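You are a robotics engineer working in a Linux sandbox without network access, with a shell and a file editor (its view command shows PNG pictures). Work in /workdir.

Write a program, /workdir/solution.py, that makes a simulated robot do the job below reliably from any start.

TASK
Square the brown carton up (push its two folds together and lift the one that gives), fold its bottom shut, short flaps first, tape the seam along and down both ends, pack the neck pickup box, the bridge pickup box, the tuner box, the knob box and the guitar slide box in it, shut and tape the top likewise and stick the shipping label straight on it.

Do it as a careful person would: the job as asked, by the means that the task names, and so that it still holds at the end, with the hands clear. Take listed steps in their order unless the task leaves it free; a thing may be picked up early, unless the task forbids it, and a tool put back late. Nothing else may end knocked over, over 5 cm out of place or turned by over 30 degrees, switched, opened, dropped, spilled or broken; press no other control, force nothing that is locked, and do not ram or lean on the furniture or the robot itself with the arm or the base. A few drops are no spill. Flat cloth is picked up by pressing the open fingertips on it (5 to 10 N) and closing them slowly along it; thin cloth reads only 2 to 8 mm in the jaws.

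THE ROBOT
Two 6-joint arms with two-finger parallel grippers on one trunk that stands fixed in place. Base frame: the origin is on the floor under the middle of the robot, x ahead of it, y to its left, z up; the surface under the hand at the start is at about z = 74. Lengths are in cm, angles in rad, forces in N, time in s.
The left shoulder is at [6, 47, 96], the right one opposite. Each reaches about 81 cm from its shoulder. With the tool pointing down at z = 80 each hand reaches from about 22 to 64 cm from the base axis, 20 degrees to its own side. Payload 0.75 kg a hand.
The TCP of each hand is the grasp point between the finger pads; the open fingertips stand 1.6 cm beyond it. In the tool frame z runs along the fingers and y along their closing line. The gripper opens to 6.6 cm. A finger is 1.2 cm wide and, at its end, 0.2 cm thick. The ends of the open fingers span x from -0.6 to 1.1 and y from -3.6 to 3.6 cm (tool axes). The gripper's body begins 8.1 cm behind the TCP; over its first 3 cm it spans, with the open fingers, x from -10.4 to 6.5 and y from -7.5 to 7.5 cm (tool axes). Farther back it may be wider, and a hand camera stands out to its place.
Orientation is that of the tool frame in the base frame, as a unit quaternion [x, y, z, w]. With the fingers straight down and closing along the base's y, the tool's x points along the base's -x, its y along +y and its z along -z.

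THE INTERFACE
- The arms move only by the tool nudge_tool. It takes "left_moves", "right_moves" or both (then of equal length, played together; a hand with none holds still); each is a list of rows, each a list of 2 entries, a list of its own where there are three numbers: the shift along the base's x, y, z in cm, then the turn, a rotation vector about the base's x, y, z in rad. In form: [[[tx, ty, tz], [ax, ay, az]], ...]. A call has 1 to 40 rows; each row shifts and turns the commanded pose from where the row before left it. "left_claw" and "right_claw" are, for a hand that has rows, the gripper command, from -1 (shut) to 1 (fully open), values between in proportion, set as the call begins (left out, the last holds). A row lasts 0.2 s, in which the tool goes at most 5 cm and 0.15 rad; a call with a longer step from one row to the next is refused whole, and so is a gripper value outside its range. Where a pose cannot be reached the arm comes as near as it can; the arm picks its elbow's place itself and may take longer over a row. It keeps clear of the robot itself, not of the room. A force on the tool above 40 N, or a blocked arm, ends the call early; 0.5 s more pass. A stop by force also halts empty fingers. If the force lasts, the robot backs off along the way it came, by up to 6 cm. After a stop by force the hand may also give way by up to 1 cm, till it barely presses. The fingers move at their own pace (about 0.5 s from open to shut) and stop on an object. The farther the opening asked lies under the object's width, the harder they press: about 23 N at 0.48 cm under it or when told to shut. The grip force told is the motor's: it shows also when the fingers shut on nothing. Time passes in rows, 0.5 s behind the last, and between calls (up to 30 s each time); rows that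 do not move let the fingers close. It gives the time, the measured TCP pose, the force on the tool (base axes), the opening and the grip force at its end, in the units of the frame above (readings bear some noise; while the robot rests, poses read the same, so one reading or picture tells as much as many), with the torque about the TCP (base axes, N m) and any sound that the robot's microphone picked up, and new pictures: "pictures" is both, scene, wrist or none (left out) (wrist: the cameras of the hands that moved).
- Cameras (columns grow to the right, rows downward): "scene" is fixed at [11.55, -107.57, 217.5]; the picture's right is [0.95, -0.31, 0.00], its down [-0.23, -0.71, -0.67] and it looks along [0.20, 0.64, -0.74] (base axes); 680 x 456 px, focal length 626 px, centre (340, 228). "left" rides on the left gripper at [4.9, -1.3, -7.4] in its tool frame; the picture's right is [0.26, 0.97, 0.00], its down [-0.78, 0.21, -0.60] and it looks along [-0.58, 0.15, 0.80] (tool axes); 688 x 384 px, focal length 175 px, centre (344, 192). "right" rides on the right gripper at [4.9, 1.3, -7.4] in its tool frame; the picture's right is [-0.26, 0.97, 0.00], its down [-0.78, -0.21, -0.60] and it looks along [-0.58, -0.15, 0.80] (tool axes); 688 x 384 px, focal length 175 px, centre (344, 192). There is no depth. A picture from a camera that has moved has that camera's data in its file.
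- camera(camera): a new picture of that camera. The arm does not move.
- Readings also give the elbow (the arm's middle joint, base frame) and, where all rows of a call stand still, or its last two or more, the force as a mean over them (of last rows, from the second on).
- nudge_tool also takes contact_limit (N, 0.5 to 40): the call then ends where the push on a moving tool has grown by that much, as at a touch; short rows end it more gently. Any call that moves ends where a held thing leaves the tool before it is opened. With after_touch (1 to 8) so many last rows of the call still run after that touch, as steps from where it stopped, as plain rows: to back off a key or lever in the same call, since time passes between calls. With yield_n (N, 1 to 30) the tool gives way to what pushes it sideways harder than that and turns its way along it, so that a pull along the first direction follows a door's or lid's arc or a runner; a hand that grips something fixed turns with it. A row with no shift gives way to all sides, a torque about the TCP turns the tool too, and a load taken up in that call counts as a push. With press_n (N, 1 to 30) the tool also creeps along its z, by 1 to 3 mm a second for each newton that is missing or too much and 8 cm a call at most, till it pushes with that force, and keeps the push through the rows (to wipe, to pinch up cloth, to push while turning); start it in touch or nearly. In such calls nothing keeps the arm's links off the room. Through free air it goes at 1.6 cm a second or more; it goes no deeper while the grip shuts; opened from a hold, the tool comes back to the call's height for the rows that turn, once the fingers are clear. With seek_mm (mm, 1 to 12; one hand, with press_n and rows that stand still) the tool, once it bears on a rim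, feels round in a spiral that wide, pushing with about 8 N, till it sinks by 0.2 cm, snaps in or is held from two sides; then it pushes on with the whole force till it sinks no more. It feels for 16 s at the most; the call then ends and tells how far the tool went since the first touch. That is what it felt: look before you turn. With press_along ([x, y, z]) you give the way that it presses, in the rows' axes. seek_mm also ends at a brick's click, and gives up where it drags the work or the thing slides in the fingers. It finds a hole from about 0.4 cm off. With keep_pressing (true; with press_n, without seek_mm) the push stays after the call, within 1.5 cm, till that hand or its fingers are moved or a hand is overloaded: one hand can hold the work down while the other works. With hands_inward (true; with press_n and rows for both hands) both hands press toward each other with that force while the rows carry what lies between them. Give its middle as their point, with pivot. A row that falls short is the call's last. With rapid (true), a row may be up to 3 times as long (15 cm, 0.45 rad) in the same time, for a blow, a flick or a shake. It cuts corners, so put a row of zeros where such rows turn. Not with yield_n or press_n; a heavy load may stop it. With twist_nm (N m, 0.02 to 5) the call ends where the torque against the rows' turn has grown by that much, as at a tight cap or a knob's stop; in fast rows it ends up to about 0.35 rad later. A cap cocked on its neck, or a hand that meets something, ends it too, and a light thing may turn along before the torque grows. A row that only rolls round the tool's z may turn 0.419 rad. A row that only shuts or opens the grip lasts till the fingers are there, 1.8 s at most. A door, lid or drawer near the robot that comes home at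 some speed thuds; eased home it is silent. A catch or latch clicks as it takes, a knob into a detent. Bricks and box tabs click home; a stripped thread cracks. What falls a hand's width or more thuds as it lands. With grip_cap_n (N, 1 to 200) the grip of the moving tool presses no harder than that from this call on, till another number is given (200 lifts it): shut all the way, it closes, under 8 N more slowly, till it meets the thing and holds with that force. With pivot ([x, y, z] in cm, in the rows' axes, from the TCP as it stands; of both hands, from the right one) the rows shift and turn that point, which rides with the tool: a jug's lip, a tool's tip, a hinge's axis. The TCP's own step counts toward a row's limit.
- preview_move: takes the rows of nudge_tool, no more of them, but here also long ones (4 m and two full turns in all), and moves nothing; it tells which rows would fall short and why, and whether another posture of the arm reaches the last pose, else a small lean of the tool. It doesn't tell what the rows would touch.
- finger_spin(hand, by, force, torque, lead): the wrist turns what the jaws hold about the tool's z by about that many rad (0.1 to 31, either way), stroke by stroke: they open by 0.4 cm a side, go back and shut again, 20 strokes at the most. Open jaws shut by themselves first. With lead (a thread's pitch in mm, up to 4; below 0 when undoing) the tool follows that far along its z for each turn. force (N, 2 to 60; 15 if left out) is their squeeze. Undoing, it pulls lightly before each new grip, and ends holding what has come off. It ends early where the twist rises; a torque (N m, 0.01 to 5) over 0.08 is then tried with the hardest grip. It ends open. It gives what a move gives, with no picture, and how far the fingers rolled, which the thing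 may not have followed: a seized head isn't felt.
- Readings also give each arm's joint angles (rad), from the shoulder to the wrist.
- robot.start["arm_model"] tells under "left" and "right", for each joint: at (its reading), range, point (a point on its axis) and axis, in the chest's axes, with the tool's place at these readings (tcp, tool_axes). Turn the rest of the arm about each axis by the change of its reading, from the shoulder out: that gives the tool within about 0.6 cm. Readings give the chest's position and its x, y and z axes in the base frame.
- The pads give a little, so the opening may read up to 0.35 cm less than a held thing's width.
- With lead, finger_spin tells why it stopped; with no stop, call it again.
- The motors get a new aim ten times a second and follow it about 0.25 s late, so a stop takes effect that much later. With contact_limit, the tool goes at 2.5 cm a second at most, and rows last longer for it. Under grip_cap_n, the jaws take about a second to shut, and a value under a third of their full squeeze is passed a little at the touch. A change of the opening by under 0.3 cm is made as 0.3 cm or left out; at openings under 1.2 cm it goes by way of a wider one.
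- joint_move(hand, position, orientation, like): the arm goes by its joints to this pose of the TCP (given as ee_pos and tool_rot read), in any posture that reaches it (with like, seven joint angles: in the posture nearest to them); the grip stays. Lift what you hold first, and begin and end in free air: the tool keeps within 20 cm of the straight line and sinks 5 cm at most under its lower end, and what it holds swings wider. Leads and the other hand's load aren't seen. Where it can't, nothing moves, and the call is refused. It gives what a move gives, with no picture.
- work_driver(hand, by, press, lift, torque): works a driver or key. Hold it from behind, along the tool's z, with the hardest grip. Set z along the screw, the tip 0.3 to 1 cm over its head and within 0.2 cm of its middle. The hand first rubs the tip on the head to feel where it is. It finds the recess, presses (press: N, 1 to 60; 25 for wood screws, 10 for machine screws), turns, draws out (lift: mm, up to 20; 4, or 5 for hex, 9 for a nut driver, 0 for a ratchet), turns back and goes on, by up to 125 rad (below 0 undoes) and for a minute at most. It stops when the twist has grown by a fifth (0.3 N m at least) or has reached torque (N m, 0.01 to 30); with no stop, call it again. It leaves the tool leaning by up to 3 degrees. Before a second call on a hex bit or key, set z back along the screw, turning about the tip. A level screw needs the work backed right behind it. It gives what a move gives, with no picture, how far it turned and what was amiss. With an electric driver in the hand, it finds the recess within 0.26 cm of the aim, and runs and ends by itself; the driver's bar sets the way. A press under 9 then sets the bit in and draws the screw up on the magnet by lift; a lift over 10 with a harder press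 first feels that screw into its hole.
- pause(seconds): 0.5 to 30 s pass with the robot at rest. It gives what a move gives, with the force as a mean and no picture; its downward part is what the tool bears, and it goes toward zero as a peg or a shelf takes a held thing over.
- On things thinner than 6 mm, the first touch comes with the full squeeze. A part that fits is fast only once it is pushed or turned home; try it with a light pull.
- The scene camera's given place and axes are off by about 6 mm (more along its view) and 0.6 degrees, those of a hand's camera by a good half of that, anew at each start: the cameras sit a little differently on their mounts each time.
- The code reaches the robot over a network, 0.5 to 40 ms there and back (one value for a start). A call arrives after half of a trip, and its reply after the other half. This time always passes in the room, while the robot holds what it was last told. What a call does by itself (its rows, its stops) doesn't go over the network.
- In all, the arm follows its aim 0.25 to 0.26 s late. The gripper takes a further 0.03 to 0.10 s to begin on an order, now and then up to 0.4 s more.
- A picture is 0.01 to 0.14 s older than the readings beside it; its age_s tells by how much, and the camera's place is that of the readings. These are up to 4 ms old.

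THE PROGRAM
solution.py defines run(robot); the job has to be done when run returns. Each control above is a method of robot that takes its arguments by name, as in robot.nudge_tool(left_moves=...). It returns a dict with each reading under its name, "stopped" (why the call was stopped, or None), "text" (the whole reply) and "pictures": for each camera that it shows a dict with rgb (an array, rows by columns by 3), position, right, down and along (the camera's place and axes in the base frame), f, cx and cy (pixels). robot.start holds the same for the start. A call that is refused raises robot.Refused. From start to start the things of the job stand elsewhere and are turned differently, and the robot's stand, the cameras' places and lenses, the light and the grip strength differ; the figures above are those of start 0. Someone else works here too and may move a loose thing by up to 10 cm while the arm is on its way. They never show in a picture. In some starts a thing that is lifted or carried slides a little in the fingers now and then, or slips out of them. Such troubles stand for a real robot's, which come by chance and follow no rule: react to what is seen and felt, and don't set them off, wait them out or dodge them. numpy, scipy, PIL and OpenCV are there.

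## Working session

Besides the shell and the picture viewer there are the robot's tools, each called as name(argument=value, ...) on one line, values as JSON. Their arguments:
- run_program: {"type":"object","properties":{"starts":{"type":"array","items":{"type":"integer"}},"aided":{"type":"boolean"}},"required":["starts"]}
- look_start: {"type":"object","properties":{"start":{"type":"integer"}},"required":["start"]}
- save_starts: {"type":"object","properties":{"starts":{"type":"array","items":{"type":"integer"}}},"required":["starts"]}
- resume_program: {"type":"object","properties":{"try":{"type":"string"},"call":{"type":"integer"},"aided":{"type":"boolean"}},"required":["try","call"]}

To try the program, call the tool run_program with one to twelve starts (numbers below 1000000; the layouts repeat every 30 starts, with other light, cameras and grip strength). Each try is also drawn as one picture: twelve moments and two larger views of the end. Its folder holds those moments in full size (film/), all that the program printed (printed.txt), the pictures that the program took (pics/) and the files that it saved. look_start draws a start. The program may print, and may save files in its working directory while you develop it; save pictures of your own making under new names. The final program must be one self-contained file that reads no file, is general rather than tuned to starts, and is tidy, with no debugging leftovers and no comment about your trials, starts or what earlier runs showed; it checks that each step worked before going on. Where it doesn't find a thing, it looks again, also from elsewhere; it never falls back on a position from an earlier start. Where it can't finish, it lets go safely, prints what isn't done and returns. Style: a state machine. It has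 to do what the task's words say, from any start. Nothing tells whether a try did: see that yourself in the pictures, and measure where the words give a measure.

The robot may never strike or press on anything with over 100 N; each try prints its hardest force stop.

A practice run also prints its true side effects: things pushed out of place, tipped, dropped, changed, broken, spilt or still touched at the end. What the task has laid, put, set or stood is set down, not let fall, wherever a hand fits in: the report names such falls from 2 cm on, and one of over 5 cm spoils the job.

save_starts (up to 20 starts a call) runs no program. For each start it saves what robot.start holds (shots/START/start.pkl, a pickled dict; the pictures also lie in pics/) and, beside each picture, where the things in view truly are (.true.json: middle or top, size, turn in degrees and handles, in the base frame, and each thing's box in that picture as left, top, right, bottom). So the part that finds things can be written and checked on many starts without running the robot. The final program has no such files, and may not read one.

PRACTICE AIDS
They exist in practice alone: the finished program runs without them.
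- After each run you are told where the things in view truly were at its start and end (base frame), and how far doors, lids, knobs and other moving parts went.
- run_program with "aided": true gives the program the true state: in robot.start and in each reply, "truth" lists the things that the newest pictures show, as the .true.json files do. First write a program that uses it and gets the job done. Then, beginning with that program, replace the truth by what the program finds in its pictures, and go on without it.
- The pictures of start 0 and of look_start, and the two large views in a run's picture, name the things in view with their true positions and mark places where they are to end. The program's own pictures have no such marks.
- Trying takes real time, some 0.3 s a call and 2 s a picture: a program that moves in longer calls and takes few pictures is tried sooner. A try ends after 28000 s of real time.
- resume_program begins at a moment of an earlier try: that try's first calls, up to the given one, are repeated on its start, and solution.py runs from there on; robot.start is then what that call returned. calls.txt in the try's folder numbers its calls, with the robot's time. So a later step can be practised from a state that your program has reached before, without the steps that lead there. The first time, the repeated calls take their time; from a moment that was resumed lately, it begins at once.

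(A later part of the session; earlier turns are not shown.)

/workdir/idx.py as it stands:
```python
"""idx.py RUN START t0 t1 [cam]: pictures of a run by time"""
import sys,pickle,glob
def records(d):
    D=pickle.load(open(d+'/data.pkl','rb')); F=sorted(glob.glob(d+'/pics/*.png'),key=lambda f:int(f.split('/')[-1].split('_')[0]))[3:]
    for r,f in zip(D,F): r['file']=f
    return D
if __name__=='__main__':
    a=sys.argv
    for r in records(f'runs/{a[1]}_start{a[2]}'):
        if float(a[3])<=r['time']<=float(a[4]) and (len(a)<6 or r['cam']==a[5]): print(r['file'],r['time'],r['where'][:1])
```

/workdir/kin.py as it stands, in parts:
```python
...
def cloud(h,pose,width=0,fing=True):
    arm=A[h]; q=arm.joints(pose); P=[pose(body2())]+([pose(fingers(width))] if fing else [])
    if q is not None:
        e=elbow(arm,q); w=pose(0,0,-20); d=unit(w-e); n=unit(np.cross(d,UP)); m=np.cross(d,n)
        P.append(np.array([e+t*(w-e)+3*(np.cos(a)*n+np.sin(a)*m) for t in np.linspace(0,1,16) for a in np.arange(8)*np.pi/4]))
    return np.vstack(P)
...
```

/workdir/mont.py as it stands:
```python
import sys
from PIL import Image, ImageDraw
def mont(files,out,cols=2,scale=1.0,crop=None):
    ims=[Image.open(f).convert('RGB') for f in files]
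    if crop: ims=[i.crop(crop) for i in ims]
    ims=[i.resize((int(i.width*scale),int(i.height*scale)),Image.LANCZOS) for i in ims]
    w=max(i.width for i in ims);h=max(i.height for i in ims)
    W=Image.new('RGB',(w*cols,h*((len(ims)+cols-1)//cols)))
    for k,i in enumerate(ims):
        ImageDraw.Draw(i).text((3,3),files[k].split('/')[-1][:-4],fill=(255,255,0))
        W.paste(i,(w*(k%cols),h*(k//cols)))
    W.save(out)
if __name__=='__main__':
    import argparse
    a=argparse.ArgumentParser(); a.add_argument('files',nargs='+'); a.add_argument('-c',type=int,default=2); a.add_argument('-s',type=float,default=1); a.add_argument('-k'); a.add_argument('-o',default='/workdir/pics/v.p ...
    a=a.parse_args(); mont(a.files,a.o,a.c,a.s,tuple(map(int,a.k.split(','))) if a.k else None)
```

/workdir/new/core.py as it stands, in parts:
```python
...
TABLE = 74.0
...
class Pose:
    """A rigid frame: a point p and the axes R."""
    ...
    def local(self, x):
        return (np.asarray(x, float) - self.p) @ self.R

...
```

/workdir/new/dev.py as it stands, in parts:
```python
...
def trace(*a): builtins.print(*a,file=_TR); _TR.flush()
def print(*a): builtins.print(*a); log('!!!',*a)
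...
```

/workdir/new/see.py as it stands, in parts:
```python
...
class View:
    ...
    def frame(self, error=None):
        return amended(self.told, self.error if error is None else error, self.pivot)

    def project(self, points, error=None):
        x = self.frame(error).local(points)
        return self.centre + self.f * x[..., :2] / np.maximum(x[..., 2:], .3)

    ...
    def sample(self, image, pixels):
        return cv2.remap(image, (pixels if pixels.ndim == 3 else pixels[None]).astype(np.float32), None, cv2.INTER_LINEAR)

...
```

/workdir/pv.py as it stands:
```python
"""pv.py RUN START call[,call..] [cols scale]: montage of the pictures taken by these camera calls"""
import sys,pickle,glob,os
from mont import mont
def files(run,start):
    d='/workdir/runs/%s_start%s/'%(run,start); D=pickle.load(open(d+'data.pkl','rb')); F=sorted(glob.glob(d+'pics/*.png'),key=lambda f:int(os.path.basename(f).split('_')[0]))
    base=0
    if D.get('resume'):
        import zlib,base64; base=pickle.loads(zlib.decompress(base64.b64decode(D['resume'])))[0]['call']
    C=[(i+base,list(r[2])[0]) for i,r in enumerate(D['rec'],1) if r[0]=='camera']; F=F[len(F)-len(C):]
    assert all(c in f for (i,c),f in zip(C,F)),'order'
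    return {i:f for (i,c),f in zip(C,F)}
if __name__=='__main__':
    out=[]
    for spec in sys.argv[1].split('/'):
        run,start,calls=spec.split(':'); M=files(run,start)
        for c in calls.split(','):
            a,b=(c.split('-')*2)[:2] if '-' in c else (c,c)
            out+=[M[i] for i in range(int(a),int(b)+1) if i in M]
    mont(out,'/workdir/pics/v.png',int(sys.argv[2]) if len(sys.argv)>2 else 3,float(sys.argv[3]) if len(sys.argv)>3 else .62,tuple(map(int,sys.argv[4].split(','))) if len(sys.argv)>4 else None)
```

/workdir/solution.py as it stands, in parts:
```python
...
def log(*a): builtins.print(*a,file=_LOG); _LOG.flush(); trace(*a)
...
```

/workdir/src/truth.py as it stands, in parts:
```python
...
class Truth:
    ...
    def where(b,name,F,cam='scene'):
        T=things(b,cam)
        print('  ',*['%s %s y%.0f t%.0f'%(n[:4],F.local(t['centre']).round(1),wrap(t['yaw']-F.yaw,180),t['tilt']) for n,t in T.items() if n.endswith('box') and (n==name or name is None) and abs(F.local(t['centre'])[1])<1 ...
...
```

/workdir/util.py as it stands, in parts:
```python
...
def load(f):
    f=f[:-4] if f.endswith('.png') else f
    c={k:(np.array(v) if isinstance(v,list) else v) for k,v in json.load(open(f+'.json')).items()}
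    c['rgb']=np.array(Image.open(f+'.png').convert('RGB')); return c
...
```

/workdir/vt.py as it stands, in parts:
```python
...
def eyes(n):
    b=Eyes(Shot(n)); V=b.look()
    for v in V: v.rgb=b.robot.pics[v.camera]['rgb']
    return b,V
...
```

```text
truly, at the end (base frame, cm): brown carton middle [35.5, -21.0, 87.1], turned -54.0 degrees; neck pickup box middle [50.1, 52.0, 75.8], turned -2.0 degrees; brown carton inside top [42.1, -16.1, 91.6], turned -54.0 degrees; bridge pickup box middle [35.5, 34.9, 75.8], turned 162.0 degrees; tuner box middle [28.7, 44.9, 75.7], turned 91.0 degrees; knob box middle [61.7, 25.6, 75.3], turned -106.0 degrees; guitar slide box middle [45.7, -43.9, 75.5], turned 77.0 degrees; shipping label middle [54.3, 38.0, 81.5], turned -90.0 degrees; brown carton left bottom flap middle [37.9, -10.4, 91.8], turned to 90.0 degrees (shut 90.0, open 0.0); red tape gun middle [31.6, -0.6, 111.8], turned -62.0 degrees; brown carton back bottom flap middle [45.4, -13.7, 92.2], turned to 90.3 degrees (shut 90.0, open 0.0); brown carton left wall middle [35.5, -7.1, 87.1], turned to 89.8 degrees (shut 90.0, open 0.0); brown carton back wall middle [48.7, -11.3, 87.1], turned to 90.2 degrees (shut 90.0, open 0.0); brown carton front bottom flap middle [38.8, -18.6, 92.2], turned to 90.2 degrees (shut 90.0, open 0.0); brown carton right bottom flap middle [46.3, -21.9, 91.8], turned to 90.0 degrees (shut 90.0, open 0.0); brown carton left top flap middle [35.5, -7.1, 78.4], turned to 0.0 degrees (shut 90.0, open 0.0)
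truly, parts that move: brown carton back bottom flap turns from 90 (shut) to 0 (open) degrees: 0 at the start, 0 to 90.3 on the way, 90.3 at the end; brown carton right bottom flap turns from 90 (shut) to 0 (open) degrees: -0 at the start, -21.1 to 106.1 on the way, 90 at the end; brown carton front bottom flap turns from 90 (shut) to 0 (open) degrees: 0 at the start, -0.1 to 90.3 on the way, 90.2 at the end; brown carton back wall turns from 90 (shut) to 0 (open) degrees: 178 at the start, 45 to 178 on the way, 90.2 at the end; brown carton left bottom flap turns from 90 (shut) to 0 (open) degrees: 0 at the start, -22.1 to 107.9 on the way, 90 at the end; brown carton right wall turns from 90 (shut) to 0 (open) degrees: 2 at the start, 2 to 135 on the way, 89.8 at the end; brown carton left wall turns from 90 (shut) to 0 (open) degrees: 2 at the start, 2 to 90.9 on the way, 89.8 at the end; brown carton left top flap turns from 90 (shut) to 0 (open) degrees: 0 at the start, 0 to 0 on the way, 0 at the end
tape_bottom: a pose is out of reach
END tape_bottom {'tape_bottom': 1}

start 10: the program ran to its end; ended at 1040 s after 644 calls; force stops 0; side effects: none; picture: runs/110_start10/film.png
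truly, at the start (base frame, cm): neck pickup box middle [29.9, 37.0, 75.8], turned -114.0 degrees; brown carton inside top [39.3, 14.0, 82.3], turned -90.0 degrees; bridge pickup box middle [61.4, 14.9, 75.8], turned -90.0 degrees; tuner box middle [39.9, 54.3, 75.7], turned 133.0 degrees; knob box middle [29.7, 52.6, 75.3], turned 87.0 degrees; guitar slide box middle [43.3, -41.9, 75.5], turned -77.0 degrees; shipping label middle [54.3, 38.0, 81.5], turned -90.0 degrees; brown carton left bottom flap middle [35.1, 17.0, 74.8], turned to 0.0 degrees (shut 90.0, open 0.0); label feeder middle [56.9, 38.0, 77.7], turned -90.0 degrees; brown carton left wall middle [43.8, 17.0, 74.8], turned to 2.0 degrees (shut 90.0, open 0.0); brown carton front bottom flap middle [34.7, 14.0, 74.2], turned to 0.0 degrees (shut 90.0, open 0.0); brown carton left top flap middle [52.5, 17.0, 74.8], turned to 0.0 degrees (shut 90.0, open 0.0); brown carton front top flap middle [52.9, 14.0, 74.2], turned to 0.0 degrees (shut 90.0, open 0.0); red tape gun middle [46.2, -24.3, 76.9], turned 5.0 degrees
truly, at the end (base frame, cm): shipping label middle [38.9, 7.7, 84.5], turned -157.0 degrees; brown carton left top flap middle [39.3, 15.6, 83.9], turned to 89.8 degrees (shut 90.0, open 0.0); brown carton left wall middle [37.7, 19.4, 79.2], turned to 89.8 degrees (shut 90.0, open 0.0); brown carton front top flap middle [45.9, 10.7, 84.3], turned to 90.1 degrees (shut 90.0, open 0.0); label feeder middle [56.9, 38.0, 77.7], turned -90.0 degrees; brown carton back top flap middle [38.3, 7.5, 84.3], turned to 90.0 degrees (shut 90.0, open 0.0); brown carton back wall middle [34.6, 5.9, 79.2], turned to 90.2 degrees (shut 90.0, open 0.0); brown carton right top flap middle [44.9, 2.5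, 83.9], turned to 89.8 degrees (shut 90.0, open 0.0)
truly, parts that move: brown carton left bottom flap turns from 90 (shut) to 0 (open) degrees: 0 at the start, -24.2 to 112.3 on the way, 89.7 at the end; brown carton left wall turns from 90 (shut) to 0 (open) degrees: 2 at the start, 2 to 135 on the way, 89.8 at the end; brown carton front bottom flap turns from 90 (shut) to 0 (open) degrees: 0 at the start, -0.1 to 90.3 on the way, 90 at the end; brown carton left top flap turns from 90 (shut) to 0 (open) degrees: 0 at the start, -73.7 to 106.9 on the way, 89.8 at the end; brown carton front top flap turns from 90 (shut) to 0 (open) degrees: 0 at the start, -96.2 to 90.3 on the way, 90.1 at the end; brown carton right wall turns from 90 (shut) to 0 (open) degrees: 2 at the start, 2 to 135 on the way, 89.8 at the end; brown carton back bottom flap turns from 90 (shut) to 0 (open) degrees: 0 at the start, 0 to 90.3 on the way, 90 at the end; brown carton back wall turns from 90 (shut) to 0 (open) degrees: 178 at the start, 45 to 178 on the way, 90.2 at the end
END done {}

start 13: the program ran to its end; ended at 1004 s after 616 calls; force stops 0; side effects: none; picture: runs/110_start13/film.png
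truly, at the start (base frame, cm): brown carton middle [39.8, 12.2, 74.2], turned -68.0 degrees; neck pickup box middle [36.7, 33.6, 75.8], turned 142.0 degrees; brown carton inside top [35.7, 10.6, 82.3], turned -68.0 degrees; bridge pickup box middle [64.9, 24.3, 75.8], turned -85.0 degrees; tuner box middle [44.2, 49.3, 75.7], turned -145.0 degrees; knob box middle [31.8, 54.3, 75.3], turned -176.0 degrees; guitar slide box middle [62.1, -40.9, 75.5], turned 134.0 degrees; shipping label middle [55.0, 39.7, 81.5], turned -83.0 degrees; brown carton front bottom flap middle [31.4, 8.8, 74.2], turned to 0.0 degrees (shut 90.0, open 0.0); brown carton left bottom flap middle [30.6, 11.8, 74.8], turned to 0.0 degrees (shut 90.0, open 0.0); brown carton back bottom flap middle [37.4, -6.0, 75.1], turned to 0.0 degrees (shut 90.0, open 0.0); brown carton right bottom flap middle [38.9, -8.6, 74.5], turned to -0.0 degrees (shut 90.0, open 0.0); brown carton left wall middle [38.7, 15.0, 74.8], turned to 2.0 degrees (shut 90.0, open 0.0); brown carton back wall middle [45.9, -2.6, 75.1], turned to 178.0 degrees (shut 90.0, open 0.0); brown carton left top flap middle [46.8, 18.3, 74.8], turned to 0.0 degrees (shut 90.0, open 0.0); brown carton front top flap middle [48.3, 15.7, 74.2], turned to 0.0 degrees (shut 90.0, open 0.0)
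truly, at the end (base frame, cm): shipping label middle [39.5, 10.2, 84.6], turned -162.0 degrees; brown carton left top flap middle [41.2, 16.9, 83.9], turned to 89.7 degrees (shut 90.0, open 0.0); brown carton left wall middle [40.0, 20.7, 79.2], turned to 89.7 degrees (shut 90.0, open 0.0); brown carton front top flap middle [47.2, 11.3, 84.3], turned to 90.0 degrees (shut 90.0, open 0.0); brown carton back top flap middle [39.3, 8.8, 84.3], turned to 90.0 degrees (shut 90.0, open 0.0); label feeder middle [57.6, 40.0, 77.7], turned -83.0 degrees; brown carton back wall middle [35.4, 7.6, 79.2], turned to 90.3 degrees (shut 90.0, open 0.0); red tape gun middle [48.3, -29.5, 76.9], turned -1.0 degrees
truly, parts that move: brown carton front bottom flap turns from 90 (shut) to 0 (open) degrees: 0 at the start, -0.1 to 90.3 on the way, 90 at the end; brown carton left bottom flap turns from 90 (shut) to 0 (open) degrees: 0 at the start, -23.8 to 105.7 on the way, 89.7 at the end; brown carton back bottom flap turns from 90 (shut) to 0 (open) degrees: 0 at the start, 0 to 90.3 on the way, 90 at the end; brown carton right bottom flap turns from 90 (shut) to 0 (open) degrees: -0 at the start, -21 to 103.9 on the way, 89.7 at the end; brown carton left wall turns from 90 (shut) to 0 (open) degrees: 2 at the start, 2 to 135 on the way, 89.7 at the end; brown carton back wall turns from 90 (shut) to 0 (open) degrees: 178 at the start, 45 to 178 on the way, 90.3 at the end; brown carton left top flap turns from 90 (shut) to 0 (open) degrees: 0 at the start, -69.7 to 103.8 on the way, 89.7 at the end; brown carton front top flap turns from 90 (shut) to 0 (open) degrees: 0 at the start, -96 to 90.3 on the way, 90 at the end
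END done {}

start 16: the program ran to its end; ended at 973 s after 627 calls; force stops 1, the hardest at 40 N; side effects: none; picture: runs/110_start16/film.png
truly, at the start (base frame, cm): brown carton middle [38.3, 13.3, 74.2], turned -68.0 degrees; neck pickup box middle [47.1, 32.4, 75.8], turned -16.0 degrees; brown carton inside top [34.2, 11.6, 82.3], turned -68.0 degrees; bridge pickup box middle [64.8, 9.1, 75.8], turned -76.0 degrees; tuner box middle [36.2, 52.9, 75.7], turned 89.0 degrees; knob box middle [63.1, 32.9, 75.3], turned -141.0 degrees; guitar slide box middle [51.8, -40.8, 75.5], turned 28.0 degrees; shipping label middle [48.8, 47.1, 81.5], turned -105.0 degrees; brown carton back bottom flap middle [35.8, -5.0, 75.1], turned to 0.0 degrees (shut 90.0, open 0.0); brown carton front bottom flap middle [29.9, 9.9, 74.2], turned to 0.0 degrees (shut 90.0, open 0.0); brown carton left bottom flap middle [29.1, 12.8, 74.8], turned to 0.0 degrees (shut 90.0, open 0.0); brown carton right bottom flap middle [37.3, -7.6, 74.5], turned to -0.0 degrees (shut 90.0, open 0.0); brown carton back wall middle [44.3, -1.6, 75.1], turned to 178.0 degrees (shut 90.0, open 0.0); brown carton left wall middle [37.2, 16.1, 74.8], turned to 2.0 degrees (shut 90.0, open 0.0); brown carton right wall middle [45.4, -4.4, 74.5], turned to 2.0 degrees (shut 90.0, open 0.0); brown carton back top flap middle [52.8, 1.8, 75.1], turned to 0.0 degrees (shut 90.0, open 0.0)
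truly, at the end (base frame, cm): brown carton middle [50.8, 12.1, 79.2], turned -71.0 degrees; shipping label middle [48.8, 47.1, 81.5], turned -105.0 degrees; label feeder middle [51.3, 46.4, 77.7], turned -105.0 degrees; brown carton left wall middle [39.4, 20.0, 79.2], turned to 89.7 degrees (shut 90.0, open 0.0); red tape gun middle [52.2, -63.7, 76.9], turned -49.0 degrees; brown carton left top flap middle [40.8, 16.1, 83.9], turned to 89.9 degrees (shut 90.0, open 0.0); brown carton front top flap middle [47.0, 10.8, 84.3], turned to 90.2 degrees (shut 90.0, open 0.0); brown carton back top flap middle [39.2, 8.0, 84.3], turned to 90.0 degrees (shut 90.0, open 0.0); brown carton back wall middle [35.4, 6.7, 79.2], turned to 90.3 degrees (shut 90.0, open 0.0)
truly, parts that move: brown carton back bottom flap turns from 90 (shut) to 0 (open) degrees: 0 at the start, 0 to 90.3 on the way, 90 at the end; brown carton front bottom flap turns from 90 (shut) to 0 (open) degrees: 0 at the start, -0.1 to 90.3 on the way, 90 at the end; brown carton left bottom flap turns from 90 (shut) to 0 (open) degrees: 0 at the start, -21.1 to 107.3 on the way, 89.7 at the end; brown carton right bottom flap turns from 90 (shut) to 0 (open) degrees: -0 at the start, -21.5 to 108.6 on the way, 89.7 at the end; brown carton back wall turns from 90 (shut) to 0 (open) degrees: 178 at the start, 45 to 178 on the way, 90.3 at the end; brown carton left wall turns from 90 (shut) to 0 (open) degrees: 2 at the start, 2 to 90.9 on the way, 89.7 at the end; brown carton right wall turns from 90 (shut) to 0 (open) degrees: 2 at the start, 2 to 135 on the way, 89.7 at the end; brown carton back top flap turns from 90 (shut) to 0 (open) degrees: 0 at the start, -94.3 to 90.3 on the way, 90 at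 the end
bring_to_bench: stopped in row 4 (left hand): the force on the tool passed its limit at 40 N (the readings are from after the stop); the commanded pose is now the measured one
END put_label {'bring_to_bench': 1}

start 19: the program ran to its end; ended at 512 s after 327 calls; force stops 2, the hardest at 40 N; side effects: none; picture: runs/110_start19/film.png
truly, at the start (base frame, cm): brown carton middle [44.3, 12.1, 74.2], turned -99.0 degrees; neck pickup box middle [47.7, 54.4, 75.8], turned -116.0 degrees; brown carton inside top [39.9, 12.8, 82.3], turned -99.0 degrees; bridge pickup box middle [38.2, 45.2, 75.8], turned 81.0 degrees; tuner box middle [48.7, 40.1, 75.7], turned 6.0 degrees; knob box middle [65.9, 23.2, 75.3], turned 102.0 degrees; guitar slide box middle [55.4, -41.5, 75.5], turned 161.0 degrees; shipping label middle [60.9, 38.6, 81.5], turned -72.0 degrees; brown carton back bottom flap middle [32.9, -2.3, 75.1], turned to 0.0 degrees (shut 90.0, open 0.0); brown carton back wall middle [41.9, -3.7, 75.1], turned to 178.0 degrees (shut 90.0, open 0.0); brown carton front bottom flap middle [35.3, 13.5, 74.2], turned to 0.0 degrees (shut 90.0, open 0.0); brown carton left bottom flap middle [36.1, 16.4, 74.8], turned to 0.0 degrees (shut 90.0, open 0.0); brown carton back top flap middle [51.0, -5.1, 75.1], turned to 0.0 degrees (shut 90.0, open 0.0); brown carton left wall middle [44.8, 15.1, 74.8], turned to 2.0 degrees (shut 90.0, open 0.0); brown carton front top flap middle [53.3, 10.8, 74.2], turned to 0.0 degrees (shut 90.0, open 0.0); brown carton left top flap middle [53.4, 13.8, 74.8], turned to 0.0 degrees (shut 90.0, open 0.0)
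truly, at the end (base frame, cm): brown carton middle [49.0, 0.8, 79.2], turned -89.0 degrees; neck pickup box middle [47.7, 54.4, 75.8], turned -116.0 degrees; brown carton inside top [40.9, 0.6, 74.8], turned -89.0 degrees; bridge pickup box middle [38.2, 45.2, 75.8], turned 81.0 degrees; tuner box middle [48.7, 40.1, 75.7], turned 6.0 degrees; knob box middle [65.9, 23.2, 75.3], turned 102.0 degrees; guitar slide box middle [55.4, -41.5, 75.5], turned 161.0 degrees; shipping label middle [60.9, 38.6, 81.5], turned -72.0 degrees; label feeder middle [63.4, 39.4, 77.7], turned -72.0 degrees; red tape gun middle [52.1, -63.6, 76.9], turned -51.0 degrees; brown carton left top flap middle [40.5, 14.2, 87.2], turned to -36.8 degrees (shut 90.0, open 0.0); brown carton left wall middle [40.6, 11.8, 79.2], turned to 89.7 degrees (shut 90.0, open 0.0)
truly, parts that move: brown carton back bottom flap turns from 90 (shut) to 0 (open) degrees: 0 at the start, -10.2 to 90.3 on the way, 90 at the end; brown carton back wall turns from 90 (shut) to 0 (open) degrees: 178 at the start, 45 to 178 on the way, 90.3 at the end; brown carton front bottom flap turns from 90 (shut) to 0 (open) degrees: 0 at the start, -10.5 to 90.3 on the way, 90 at the end; brown carton left bottom flap turns from 90 (shut) to 0 (open) degrees: 0 at the start, -20.4 to 97.9 on the way, 89.7 at the end; brown carton back top flap turns from 90 (shut) to 0 (open) degrees: 0 at the start, -86.4 to 1.5 on the way, -42.4 at the end; brown carton left wall turns from 90 (shut) to 0 (open) degrees: 2 at the start, 2 to 91.5 on the way, 89.7 at the end; brown carton front top flap turns from 90 (shut) to 0 (open) degrees: 0 at the start, -99.7 to 2.3 on the way, -49.7 at the end; brown carton left top flap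 turns from 90 (shut) to 0 (open) degrees: 0 at the start, -76.8 to 0 on the way, -36.8 at the end
pack_boxes: stopped in row 3 (left hand): the force on the tool passed its limit at 40 N (the readings are from after the stop); the commanded pose is now the measured one
END pack_boxes {'pack_boxes': 1}

start 29: the program ran to its end; ended at 1010 s after 631 calls; force stops 0; side effects: none; picture: runs/110_start29/film.png
truly, at the start (base frame, cm): neck pickup box middle [36.8, 34.0, 75.8], turned -90.0 degrees; brown carton inside top [44.3, 14.0, 82.3], turned -90.0 degrees; bridge pickup box middle [67.3, 27.5, 75.8], turned 180.0 degrees; tuner box middle [38.9, 50.2, 75.7], turned -179.0 degrees; knob box middle [51.9, 53.0, 75.3], turned -15.0 degrees; guitar slide box middle [53.2, -39.3, 75.5], turned -28.0 degrees; shipping label middle [59.3, 38.0, 81.5], turned -90.0 degrees; brown carton back bottom flap middle [39.7, -2.0, 75.1], turned to 0.0 degrees (shut 90.0, open 0.0); brown carton right bottom flap middle [40.1, -5.0, 74.5], turned to -0.0 degrees (shut 90.0, open 0.0); brown carton front bottom flap middle [39.7, 14.0, 74.2], turned to 0.0 degrees (shut 90.0, open 0.0); brown carton left bottom flap middle [40.1, 17.0, 74.8], turned to 0.0 degrees (shut 90.0, open 0.0); brown carton back wall middle [48.8, -2.0, 75.1], turned to 178.0 degrees (shut 90.0, open 0.0); brown carton right wall middle [48.8, -5.0, 74.5], turned to 2.0 degrees (shut 90.0, open 0.0); brown carton left wall middle [48.8, 17.0, 74.8], turned to 2.0 degrees (shut 90.0, open 0.0); brown carton back top flap middle [57.9, -2.0, 75.1], turned to 0.0 degrees (shut 90.0, open 0.0); brown carton front top flap middle [57.9, 14.0, 74.2], turned to 0.0 degrees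 (shut 90.0, open 0.0)
truly, at the end (base frame, cm): shipping label middle [39.1, 8.3, 84.5], turned -158.0 degrees; brown carton left top flap middle [40.1, 15.8, 83.9], turned to 89.8 degrees (shut 90.0, open 0.0); brown carton left wall middle [38.6, 19.5, 79.2], turned to 89.6 degrees (shut 90.0, open 0.0); brown carton front top flap middle [46.4, 10.6, 84.3], turned to 90.0 degrees (shut 90.0, open 0.0); brown carton back top flap middle [38.8, 7.6, 84.3], turned to 90.0 degrees (shut 90.0, open 0.0); label feeder middle [61.9, 38.0, 77.7], turned -90.0 degrees; brown carton back wall middle [35.0, 6.1, 79.2], turned to 90.4 degrees (shut 90.0, open 0.0); brown carton right top flap middle [45.1, 2.5, 83.9], turned to 89.8 degrees (shut 90.0, open 0.0)
truly, parts that move: brown carton back bottom flap turns from 90 (shut) to 0 (open) degrees: 0 at the start, 0 to 90.3 on the way, 90 at the end; brown carton right bottom flap turns from 90 (shut) to 0 (open) degrees: -0 at the start, -22.4 to 106.1 on the way, 89.7 at the end; brown carton front bottom flap turns from 90 (shut) to 0 (open) degrees: 0 at the start, -0.1 to 90.3 on the way, 90 at the end; brown carton left bottom flap turns from 90 (shut) to 0 (open) degrees: 0 at the start, -22 to 106 on the way, 89.7 at the end; brown carton back wall turns from 90 (shut) to 0 (open) degrees: 178 at the start, 45 to 178 on the way, 90.4 at the end; brown carton right wall turns from 90 (shut) to 0 (open) degrees: 2 at the start, 2 to 135 on the way, 89.6 at the end; brown carton left wall turns from 90 (shut) to 0 (open) degrees: 2 at the start, 2 to 90.7 on the way, 89.6 at the end; brown carton back top flap turns from 90 (shut) to 0 (open) degrees: 0 at the start, -97.5 to 90.3 on the way, 90 at the end
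END done {}
```

```bash
cd /workdir; cp solution.py runs/sol110.py; cat > f.sh <<'E'
#!/bin/bash
# f.sh RUN: failures of a batch
for d in /workdir/runs/$1_start*; do echo "== ${d##*start}: $(grep -a '^END' $d/log.txt | cut -c5-) $(grep -a 'tape cover' $d/log.txt | sed 's/tape cover [0-9]*//; s/\.//g; s/  */ /g' | tr -d '\n') $(grep -ao "heard: [a-z, ]*" $d/log.txt | sed 's/heard: //; s/rip/r/g; s/snap/S/g; s/, //g' | tr -d '\n' | sed 's/rrrrr*/R/g')"
grep -a -A1 'at failure\|CRASH' $d/log.txt | grep -v '^--' | sed "s/.*\] \['/  ['/; s/'//g; s/, move:[0-9]*//; s/, nudge:[0-9]*//; s/(the readings.*//; s/; the commanded.*//; s/the force on the tool passed its limit/FORCE/; s/stopped in //; s/!!! [a-z_ ]*://" | tr '\n' ' ' | sed 's/  */ /g; s/ \[/\n  [/g' | grep -v '^$' | cut -c1-200; echo; done | grep -v '^$'
E
chmod +x f.sh; ./f.sh 110
```

```text
== 1: tape_bottom 397.1 cpu 18 {'tape_bottom': 1}  RSrSthud
  [tape_bottom:1733, tape_seam:1552, run_tape:1536, <lambda>:1508] a pose is out of reach
  [tape_bottom:1733, tape_seam:1551, take_gun:1077, find:995] the tape gun is not to be found 
== 10: done 1039.6 cpu 55 {}  [100 100 100] [100 100 100] RSRSrS
== 13: done 1003.9 cpu 51 {}  [100 100 100] [100 100 100] RSRSrS
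== 16: put_label 973.5 cpu 48 {'bring_to_bench': 1}  [100 100 100] [100 100 100] RSRSrrS
  [bring_to_bench:1706, carry_flat:1218, rub:416] row 4 (left hand): FORCE at 40 N
  [put_label:1765, peel_label:1612, close_on:1001, <lambda>:1610, reach:356] row 1 (left hand): the arm was blocked (upper arm on something outside) 
== 19: pack_boxes 512.3 cpu 21 {'pack_boxes': 1}  [100 100 333] rrSRS
 at failure p115 None
  [pack_boxes:1749, pack:1592, pick:1136] row 3 (left hand): FORCE at 40 N at failure p122 None
  [pack_boxes:1749, pack:1592, pick:1136] row 3 (left hand): FORCE at 40 N 
== 2: tape_bottom 432.1 cpu 20 {'tape_bottom': 1}  RS
  [tape_bottom:1733, tape_seam:1552, run_tape:1536, <lambda>:1508] a pose is out of reach
  [tape_bottom:1733, tape_seam:1552, run_tape:1516, reach:350] row 1 (right hand): FORCE at 40 N 
== 29: done 1010.2 cpu 43 {}  [100 100 100] [100 100 100] RSRSrS
== 4: put_label 1063.9 cpu 50 {'tape_bottom': 1}  [100 100 100] [100 100 100] RSRSrSRSrrS
  [tape_bottom:1733, tape_seam:1552, run_tape:1536, <lambda>:1508] a pose is out of reach
  [put_label:1765, peel_label:1612, close_on:1001, <lambda>:1610, reach:350] row 3 (left hand): FORCE at 49 N 
== 5: square_up 120.5 cpu 8 {'park_gun': 1}  
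  [park_gun:1693, move_gun:1093, take_gun:1079, reach:356] row 1 (right hand): FORCE at 40 N
  [square_up:1714, pin_flat:1237, feel:421, press:410] a pose is out of reach 
== 6: pack_boxes 538.6 cpu 23 {'bring_to_bench': 1}  [100 100 100] RS
  [bring_to_bench:1706, carry_flat:1216] something lies beside the folds at failure p131 None
  [pack_boxes:1749, pack:1592, pick:1131, close_on:1001, hover:1127, travel:370] row 13 (left hand): FORCE at 40 N 
== 8: pack_boxes 712.8 cpu 30 {'tape_bottom': 1}  [100 100 100] RSRS
  [tape_bottom:1733, tape_seam:1552, run_tape:1536, <lambda>:1508] a pose is out of reach at failure p157 None
  [pack_boxes:1749, pack:1592, pick:1131, close_on:1001, hover:1127, travel:370] row 22 (left hand): FORCE at 40 N 
== 9: tape_bottom 513.3 cpu 21 {'tape_bottom': 1}  RSrSRS
  [tape_bottom:1733, tape_seam:1552, run_tape:1536, <lambda>:1508] a pose is out of reach
  [tape_bottom:1733, tape_seam:1552, run_tape:1536, <lambda>:1508] a pose is out of reach 
```

```bash
cd /workdir; cat > t.sh <<'E'
#!/bin/bash
# t.sh RUN START [before] [which]: trace lines before the n-th failure
f=/workdir/runs/$1_start$2/trace.txt; n=$(grep -an 'at failure' $f | sed -n "${4:-1}p" | cut -d: -f1)
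sed -n "$((n-${3:-6})),${n}p" $f | grep -av 'stops so' | sed 's/  */ /g; s/\[ /[/g; s/ \]/]/g; s/\.\([] ]\)/\1/g; s/^see //; s/; the commanded.*//; s/(the readings.*//; s/\[.[a-z_]*:[0-9]*., .*//' | cut -c1-${5:-190}
E
chmod +x t.sh; ./t.sh 110 1 4; echo; ./t.sh 110 5 7; ./t.sh 110 5 7 2; echo; ./t.sh 110 19 8; echo; ./t.sh 110 8 4 2; ./t.sh 110 6 4 2; echo;  ./t.sh 110 6 6; echo; ./t.sh 110 16 7
```

```text
 TXT 222 run_tape:1535 ['heard: rip']
222 354 tape_seam:1552>run_tape:1535 P5 r[0.9 22.9 11.4]>[-1.1 3 -0.1] F[-3 8 -4] w2.4 [42 -16.4 87.1] y35.7 t0 w90 [90 90 90 90]
 TXT 223 run_tape:1536 ['right hand out of reach, approached as far as the arm can: row 22 (row 22: the arm is stretched; short by 0.9 cm and 0.017 rad)', 'heard: snap']
223 359 tape_seam:1552>run_tape:1536 r[2.9 21.6 26.4]>[-2.1 0.9 1.1] F[-2 -5 -4] w2.3 [42 -16.4 87.1] y35.7 t0 w90 [90 90 90 90]
 at failure p93 [42 -16.4 87.1] y35.7 t0 w90 [90 90 90 90] 

find:993 #7 p7 sr q0.69/191 m31 z1 tape g [53 -15.7 -6.1] 
8 14 close_on:1001>hover:1076 r[48.6 -17.1 79.9]>[0.2 0 -0.5] F[1 1 4] w5.4 [44.1 6 74.7] y-17.7 t0 w2 [0 -0 ? 0]
close_on:1002 #10 p9 sr q0.60/299 m35 z5 tape g [53.1 -15.6 -6.9] d[0.3 0.8] -1 t0 z0.0
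11 16 move_gun:1093>take_gun:1079 r[49.1 -16.9 75.7]>[-0.2 0 -0.8] F[-14 -11 18] w5.3 [44 6.2 74.8] y-17.0 t1 w2 [0 0 0 0]
12 17 move_gun:1093>take_gun:1079 r[49.1 -16.8 75.7]>[-0.2 -0.1 -0.7] F[-16 -13 26] w5.2 [44.1 6.3 74.8] y-17.0 t1 w2 [0 0 -0 -0]
STOP 13 move_gun:1093>take_gun:1079 stopped in row 1 (right hand): the force on the tool passed its limit at 40 N 
13 18 move_gun:1093>take_gun:1079 r[49.2 -16.7 75.8]>[-0.3 -0.2 -0.8] F[-2 -1 3] w5.4 [44.2 6.4 74.7] y-17.0 t1 w2 [0 ? ? 0]
 at failure p12 [44.2 6.4 74.7] y-17.0 t1 w2 [0 ? ? 0] 
===== square_up call 77 t 107.0 cpu 7
78 114 pin_flat:1234>close_on:1001 l[35.6 -0.7 76.6]>[-0.2 0.3 -0.5] F[-2 8 4] w0.0 r[53.1 -3.8 76.9]>[-0.1 0 -0.1] F[2 1 3] w0.0 [49.8 -6.5 74.7] y0.4 t0 w2 [0 ? 0 0]
close_on:1002 #81 p37 slr q0.92/242 m60 z6 tube [49.9 2.2 -89.7] d[0.1 0.6] -0.2 true w2 z0.4
82 118 square_up:1714>pin_flat:1235 P10 r[53.2 -3.7 75.6]>[-0.1 -0.1 1.1] F[-6 -5 12] w0.0 [49.9 -6.5 74.7] y0.5 t0 w2 [0 ? 0 ?]
83 118 square_up:1714>pin_flat:1236 l[35.5 -0.9 75.5]>[0 0.6 -0.3] F[0 -2 3] w0.0 [49.9 -6.5 74.7] y0.5 t0 w2 [0 ? 0 ?]
 TXT 84 pin_flat:1237 ["left hand out of reach, approached as far as the arm can: row 8 (row 8: the arm would meet the robot's body; short by 0.0 cm and 0.0 rad)"]
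84 120 square_up:1714>pin_flat:1237 P5 l[35.4 -0.4 73.8]>[0 -0.5 1.8] F[-7 15 14] w0.0 [49.9 -6.4 74.7] y0.5 t0 w2 [0 ? 0 ?]
 at failure p40 [49.9 -6.4 74.7] y0.5 t0 w2 [0 ? 0 ?] 

295 486 close_on:1001>hover:1128 l[8.1 53 0.7]>[-0 0.8 0.1] F[-5 -14 -12] w6.6 
close_on:1002 #297 p112 sl q0.82/131 m29 z1 neck p [47.9 55 63.5] d[0.2 0.6] -0 t0 z-0.0
298 487 pack:1592>pick:1135 l[8.3 53.4 0.5]>[-0.4 0.3 -0.4] F[-2 -14 0] w6.6 
299 488 pack:1592>pick:1135 l[8.5 53.3 0.5]>[-0.5 0.4 -0.4] F[-4 -16 9] w6.6 
300 488 pack:1592>pick:1135 l[8.5 53.2 0.5]>[-0.5 0.4 -0.4] F[-4 -20 11] w6.6 
301 489 pack:1592>pick:1135 l[8.3 53.2 0.3]>[-0.3 0.5 -0.2] F[-1 -21 15] w6.6 
STOP 302 pack:1592>pick:1136 stopped in row 3 (left hand): the force on the tool passed its limit at 40 N 
302 490 pack:1592>pick:1136 l[8.1 53.2 -0.6]>[0.1 0.9 -2.8] F[2 0 -2] w6.6 
 at failure p115 None 

431 708 pack_boxes:1749>pack:1607 l[1.3 3.3 12.7]>[-0.4 0.1 0] F[10 -14 0] w6.0 [40.7 0.9 79.2] y3.5 t0 w90 [-36 -37 -45 -49]
find:993 #433 p154 sl q0.70/36 m7 z2 knob b [42.7 60.9 174.1] d[0.2 0.6] -1 t0 z-0.0
STOP 434 close_on:1001>hover:1127 stopped in row 22 (left hand): the force on the tool passed its limit at 40 N 
434 713 close_on:1001>hover:1127 l[4.5 59.5 12.2]>[0.2 0.6 -8.6] F[-1 0 -4] w6.6 
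 at failure p157 None 
324 535 close_on:1001>hover:1128 l[-3.2 64.5 0.8]>[-0.1 -0 0] F[-4 -4 2] w6.5 
close_on:1002 #326 p128 sl q0.55/148 m15 z2 neck p [31 67.9 25] d[-0.9 0.9] -0 t0 z-0.0
STOP 327 close_on:1001>hover:1127 stopped in row 13 (left hand): the force on the tool passed its limit at 40 N 
327 539 close_on:1001>hover:1127 l[-7.7 66.3 13.1]>[-1.2 1.1 -8.5] F[0 0 -5] w6.5 
 at failure p131 None 

find:993 #45 p21 slr q0.91/226 m57 z2 tube [49.2 26 -109.7] d[-0.8 0.2] 0.2 true w2 z0.4
46 68 carry_flat:1212>close_on:1001 l[48.6 36.5 78.4]>[0.2 0.6 -1.2] F[-4 -5 16] w6.5 r[36.1 2.6 77.1]>[0.3 0.1 -0] F[0 0 3] w6.6 [47.2 18.2 74.7] y-19.9 t0 w2 [0 ? 0 0]
close_on:1002 #49 p24 slr q0.80/356 m70 z7 tube [49.3 26.1 -109.5] d[-0.7 0.2] 0.4 true w2 z0.4
50 70 bring_to_bench:1706>carry_flat:1213 l[48.7 36 77.6]>[-0 0.9 -1] F[-20 -4 32] w6.4 r[37 2.8 76.4]>[-0.3 0.2 0] F[-5 -9 3] w6.6 [47.2 18.2 74.7] y-19.8 t0 w2 [0 ? 0 ?]
51 72 bring_to_bench:1706>carry_flat:1214 P5 l[48.3 36.1 77.7]>[0.4 -0 -0.1] F[-5 -6 8] w6.5 [47.2 18.2 74.7] y-19.8 t0 w2 [0 ? 0 ?]
52 75 bring_to_bench:1706>carry_flat:1214 P5 r[37.1 3 74.8]>[-0 -0.2 1.6] F[-4 -7 8] w6.6 [47.2 18.2 74.7] y-19.8 t0 w2 [0 ? 0 ?]
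 at failure p27 [47.2 18.2 74.7] y-19.8 t0 w2 [0 ? 0 ?] 

48 65 carry_flat:1212>close_on:1001 l[36.4 24.5 77]>[0.3 -0.4 0.3] F[0 1 3] w6.6 r[49.5 -10.1 76.8]>[0.3 -0 0.3] F[2 2 3] w6.6 [41.3 5.9 74.7] y21.8 t0 w2 [0 -0 ? ?]
close_on:1002 #51 p24 slr q0.79/261 m53 z2 tube [38.9 14.1 -68] d[0.6 0.6] 0.3 true w2 z0.4
52 66 bring_to_bench:1706>carry_flat:1213 l[36.8 24 76.6]>[0 0.1 -0] F[0 0 2] w6.6 r[50.2 -9.7 76.1]>[0.2 0.4 0.4] F[-10 -6 3] w6.6 [41.3 5.9 74.7] y21.8 t0 w2 [0 -0 ? 0]
53 69 bring_to_bench:1706>carry_flat:1214 P5 l[36.8 24 75.4]>[0 0 1.2] F[-4 4 7] w6.6 [41.3 5.9 74.7] y21.8 t0 w2 [0 -0 ? 0]
54 72 bring_to_bench:1706>carry_flat:1214 P5 r[50.3 -9.6 75.5]>[-0.1 -0.1 0.5] F[-9 -6 8] w6.6 [41.3 5.9 74.7] y21.8 t0 w2 [0 -0 ? 0]
STOP 55 bring_to_bench:1706>carry_flat:1218 stopped in row 4 (left hand): the force on the tool passed its limit at 40 N 
55 73 bring_to_bench:1706>carry_flat:1218 P5 l[36.8 24 75.4]>[0.5 -1.1 0] F[-1 4 7] w6.6 [41.3 5.9 74.7] y21.8 t0 w2 [0 -0 ? 0]
 at failure p27 [41.3 5.8 74.7] y21.8 t0 w2 [0 -0 0 0] 
```

```bash
cd /workdir; python3 pv.py 110:19:303-305/110:8:435-437/110:6:328-330 3 .68
```

```text
(no output)
```

View /workdir/pics/v.png

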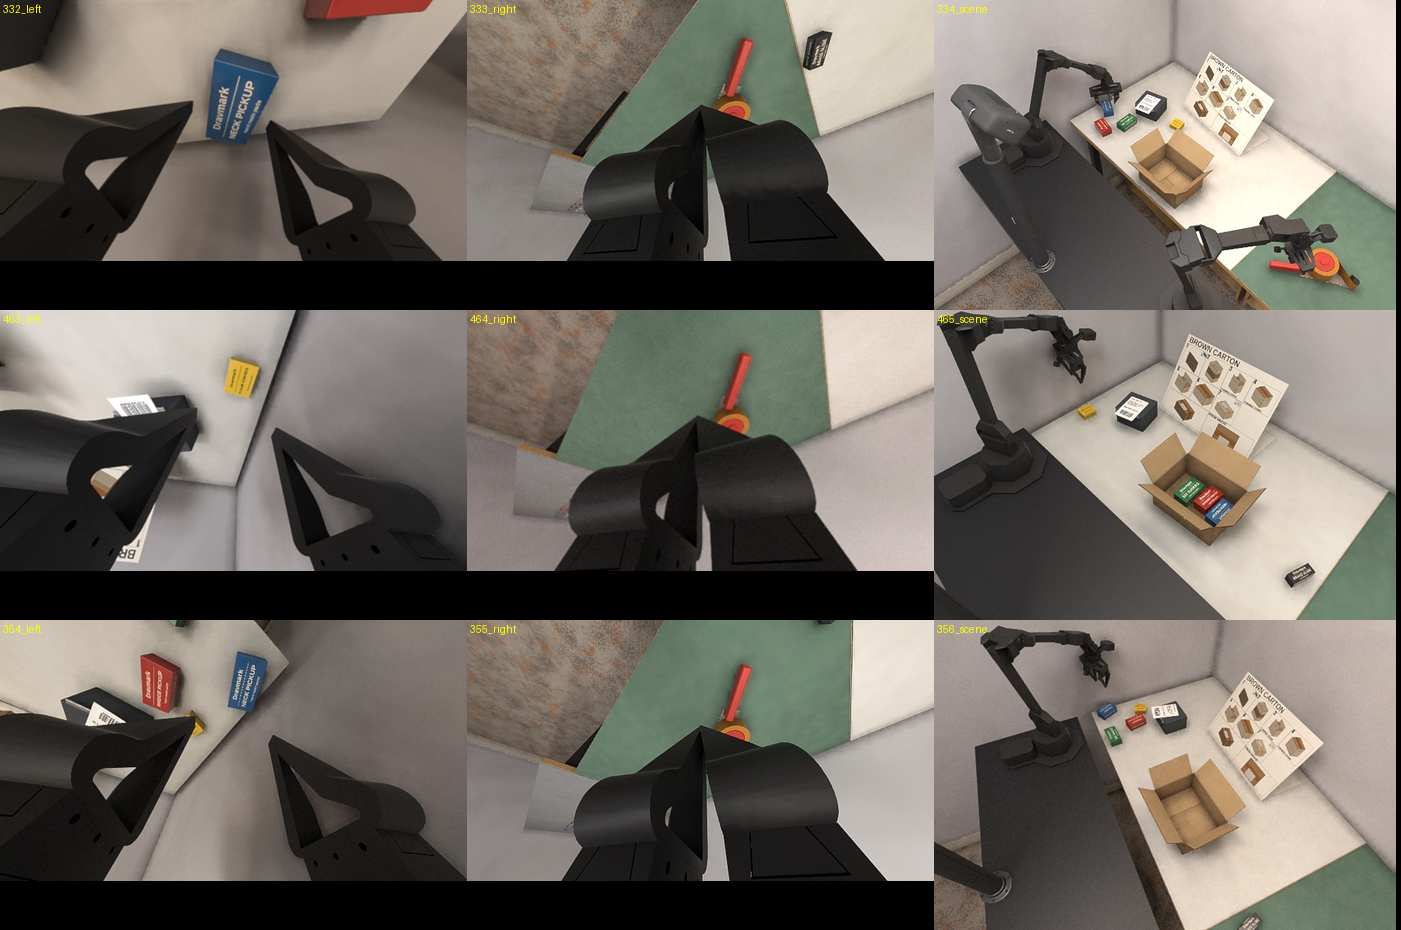

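```bash
cd /workdir; cat vt.py | head -50; grep -n "def cloud" -A22 kin.py
```

```text
"""dev: offline perception bench"""
import os
os.environ['OPENBLAS_NUM_THREADS']='1'
import pickle,time,sys
from PIL import Image
from idx import records
from tab import things as true_things
for f in ('core','see','things','eyes'): exec(compile(open(f'/workdir/new/{f}.py').read(),f,'exec'))
cv2.setNumThreads(1)
np.set_printoptions(precision=2,suppress=True,linewidth=170,legacy='1.25')
_t=open('/workdir/old/src_v1/truth.py').read(); exec(_t[_t.index('PARTS='):_t.index('def panels')])
_t=open('/workdir/old/vt.py').read(); exec(_t[_t.index('def true_carton'):])
class Shot:
    def __init__(s,n): s.start=pickle.load(open(f'/workdir/shots/{n}/start.pkl','rb')); s.pics=dict(s.start['pictures'])
    def camera(s,camera): return dict(pictures=s.pics)
def eyes(n):
    b=Eyes(Shot(n)); V=b.look()
    for v in V: v.rgb=b.robot.pics[v.camera]['rgb']
    return b,V
def view_of(b,r,**k):
    w=' '.join(r['where'])
    for h,(p,R,width) in r['hands'].items():
        b.arm[h].q=b.arm[h].solve(Pose(p,R),vec(0,0,0,0,-1 if h=='left' and any(k in w for k in ('shift','flip','stick','peel')) else 1,0)); b.arm[h].width=width
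    c=r['cam']; b.robot.pics[c]=dict(r['pic'],rgb=np.array(Image.open(r['file']).convert('RGB')))
    v=b.look(c,**k)[0]; v.rgb=b.robot.pics[c]['rgb']; v.name=r['file'].split('/')[-1]; return v
9:def cloud(h,pose,width=0,fing=True):
10-    arm=A[h]; q=arm.joints(pose); P=[pose(body2())]+([pose(fingers(width))] if fing else [])
11-    if q is not None:
12-        e=elbow(arm,q); w=pose(0,0,-20); d=unit(w-e); n=unit(np.cross(d,UP)); m=np.cross(d,n)
13-        P.append(np.array([e+t*(w-e)+3*(np.cos(a)*n+np.sin(a)*m) for t in np.linspace(0,1,16) for a in np.arange(8)*np.pi/4]))
14-    return np.vstack(P)
15-def dist(a,b): return cKDTree(a).query(b)[0].min()
16-def gunpts():
17-    c=lambda x,y,r,z0,z1:[(x+r*np.cos(a),y+r*np.sin(a),z) for a in np.arange(24)*np.pi/12 for z in np.linspace(z0,z1,3)]
18-    return np.array(c(2.7,.75,5.5,-2.9,2.9)+c(14.1,-5,1.25,-2.9,2.9)+list(boxpts((-15.35,-3,-2.9),(-3.4,-.5,.5),5)))
19-def gunpose(roller,lean,az=0):
20-    R=Rz(az)@Ry(-lean)@np.array([[0,1,0],[0,0,-1],[-1,0,0.]])
21-    return place(roller,R,(14.1,-5,0))
22-def follow(h,poses,near=None,n=6):
23-    arm=A[h]; Q=[]; q=near
24-    for a,b in zip(poses,poses[1:]):
25-        for t in np.linspace(0,1,n):
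26-            q=arm.joints(a.toward(b,t),q)
27-            if q is None: return None
28-            Q.append(q)
29-    return np.array(Q)
30-def qmargin(Q): return min((Q-Arm.LOW).min(),(Arm.HIGH-Q).min(),Q[:,2].min()-Arm.BEND-.25)
```

```bash
cd /workdir; grep -n "def body2" -A8 kin.py geo.py | cut -c1-220; cat > t_wall.py <<'E'
from vt import *
def left_edge(views):
    best=[]
    xs=np.arange(30,76,1.5); ys=np.arange(52,82,.25); total=0
    for v in views:
        rows=[]
        for a in np.arange(-12,12.1,1):
            P=np.stack(np.broadcast_arrays(xs,ys[:,None]+(xs-45)*np.tan(np.radians(a)),TABLE),-1); px=v.project(P)
            light=np.where((v.sample(v.open,px)>.99)&(v.frame().local(P)[...,2]>1),v.sample(v.shade,px).mean(-1),np.nan)
            drop=np.nan_to_num(np.clip(light[:-4]-light[4:],-.1,.15)*(light[:-4]>-.55))
            rows.append(drop.mean(1))
        total=total+np.array(rows)
    i,j=np.unravel_index(total.argmax(),total.shape)
    return ys[j+2],i-12,total.max()
if __name__=='__main__':
  for n in range(30):
    b,V=eyes(n); T=true_things(n); far=max((t['centre'][1],k[:4]) for k,t in T.items() if 'box' in k)
    print(n,*['%.1f %d %.2f |'%left_edge(v) for v in ([V[2]],[V[0]])],far,end='   ' if n%2==0 else '\n')
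E
python3 t_wall.py; python3 - <<'E'
import pickle,numpy as np
from scipy.spatial.transform import Rotation as Ro
import kin,geo
for s,c in ((19,295),(19,301),(8,434),(6,327),(6,324)):
    r=pickle.load(open(f'/workdir/runs/110_start{s}/data.pkl','rb'))['rec'][c-1][1]
    P=geo.Pose(r['left_ee_pos'],Ro.from_quat(r['left_tool_rot']).as_matrix()); C=kin.cloud('left',P,6.6); k=C[:,1].argmax()
    print(s,c,P.p,C[k].round(1),P.local(C[k]).round(1),r['left_elbow'],P.R[:,0].round(2))
E
```

```text
kin.py:5:def body2():
kin.py-6-    return np.vstack([boxpts((-2.5,-7.5,-11.1),(2.5,7.5,-8.1),6),boxpts((-10.4,-2.5,-14),(-3,2.5,-8.8),5),boxpts((3,-3,-11.5),(7,3.5,-7.2)),boxpts((-3,-3,-22),(3,3,-11),5)])
kin.py-7-def elbow(arm,q):
kin.py-8-    a=q[1]+arm.BEND; return arm.shoulder+rot([0,0,q[0]])@(arm.UPPER*vec(np.sin(a),0,np.cos(a)))
kin.py-9-def cloud(h,pose,width=0,fing=True):
kin.py-10-    arm=A[h]; q=arm.joints(pose); P=[pose(body2())]+([pose(fingers(width))] if fing else [])
kin.py-11-    if q is not None:
kin.py-12-        e=elbow(arm,q); w=pose(0,0,-20); d=unit(w-e); n=unit(np.cross(d,UP)); m=np.cross(d,n)
kin.py-13-        P.append(np.array([e+t*(w-e)+3*(np.cos(a)*n+np.sin(a)*m) for t in np.linspace(0,1,16) for a in np.arange(8)*np.pi/4]))
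0 62.5 -1 0.14 | 62.2 -1 0.07 | (52.9, 'knob')   1 61.0 1 0.14 | 59.5 3 0.12 | (53.3, 'brid')
2 64.8 1 0.14 | 61.5 -2 0.08 | (52.9, 'knob')   3 62.5 -1 0.11 | 60.8 -1 0.06 | (52.0, 'knob')
4 63.2 -1 0.15 | 62.5 0 0.11 | (50.3, 'knob')   5 68.2 0 0.15 | 68.8 -1 0.07 | (55.2, 'knob')
6 71.2 0 0.12 | 68.5 3 0.08 | (64.0, 'neck')   7 60.0 1 0.09 | 60.0 -1 0.10 | (52.6, 'knob')
8 67.8 1 0.13 | 67.0 -2 0.08 | (60.3, 'knob')   9 61.8 0 0.07 | 59.2 0 0.11 | (52.0, 'neck')
10 61.0 -1 0.11 | 60.0 -6 0.09 | (54.3, 'tune')   11 62.5 -1 0.13 | 64.2 -3 0.06 | (54.5, 'knob')
12 69.8 0 0.11 | 66.2 -2 0.06 | (57.6, 'knob')   13 52.5 11 0.04 | 60.2 -2 0.09 | (54.3, 'knob')
14 67.0 -3 0.05 | 67.8 4 0.09 | (53.4, 'tune')   15 61.0 -1 0.10 | 60.2 -3 0.11 | (53.9, 'tune')
16 69.2 -11 0.06 | 58.2 -2 0.10 | (52.9, 'tune')   17 62.2 -1 0.11 | 60.8 -1 0.10 | (50.9, 'knob')
18 63.5 0 0.15 | 62.0 2 0.08 | (49.7, 'knob')   19 63.5 0 0.14 | 60.0 -3 0.11 | (54.4, 'neck')
20 65.8 0 0.13 | 65.2 -6 0.10 | (59.7, 'tune')   21 62.8 0 0.12 | 64.2 0 0.06 | (52.2, 'knob')
22 59.8 1 0.14 | 63.2 -1 0.08 | (53.4, 'knob')   23 67.0 2 0.08 | 67.0 -1 0.11 | (57.3, 'tune')
24 62.2 0 0.13 | 60.5 3 0.08 | (54.0, 'neck')   25 59.2 -1 0.08 | 61.0 -1 0.08 | (52.8, 'knob')
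26 64.5 -1 0.11 | 62.5 -2 0.12 | (51.5, 'knob')   27 67.2 0 0.10 | 64.0 -2 0.08 | (59.8, 'tune')
28 61.8 -1 0.14 | 60.5 -2 0.10 | (51.5, 'tune')   29 62.2 1 0.14 | 59.5 -1 0.09 | (53.0, 'knob')
19 295 [47.71 53.82 81.52] [49.8 63.3 91.4] [-10.4   2.5  -8.8] [23.9, 49.2, 120.68] [-0.46 -0.88 -0.11]
19 301 [47.84 53.9  81.16] [49.8 63.3 91.1] [-10.4   2.5  -8.8] [24.09, 49.19, 120.5] [-0.45 -0.89 -0.12]
8 434 [41.39 60.11 93.  ] [ 38.6  68.2 103.6] [  2.5   7.5 -11.1] [13.79, 50.21, 125.4] [-0.98  0.14 -0.13]
6 327 [32.03 66.45 94.03] [ 29.5  74.1 102. ] [-2.5  7.5 -8.1] [7.29, 48.11, 126.49] [-0.89 -0.41 -0.21]
6 324 [36.42 65.27 81.9 ] [33.4 72.6 90. ] [-2.5  7.5 -8.1] [16.01, 53.5, 124.2] [-0.86 -0.47 -0.2 ]
```

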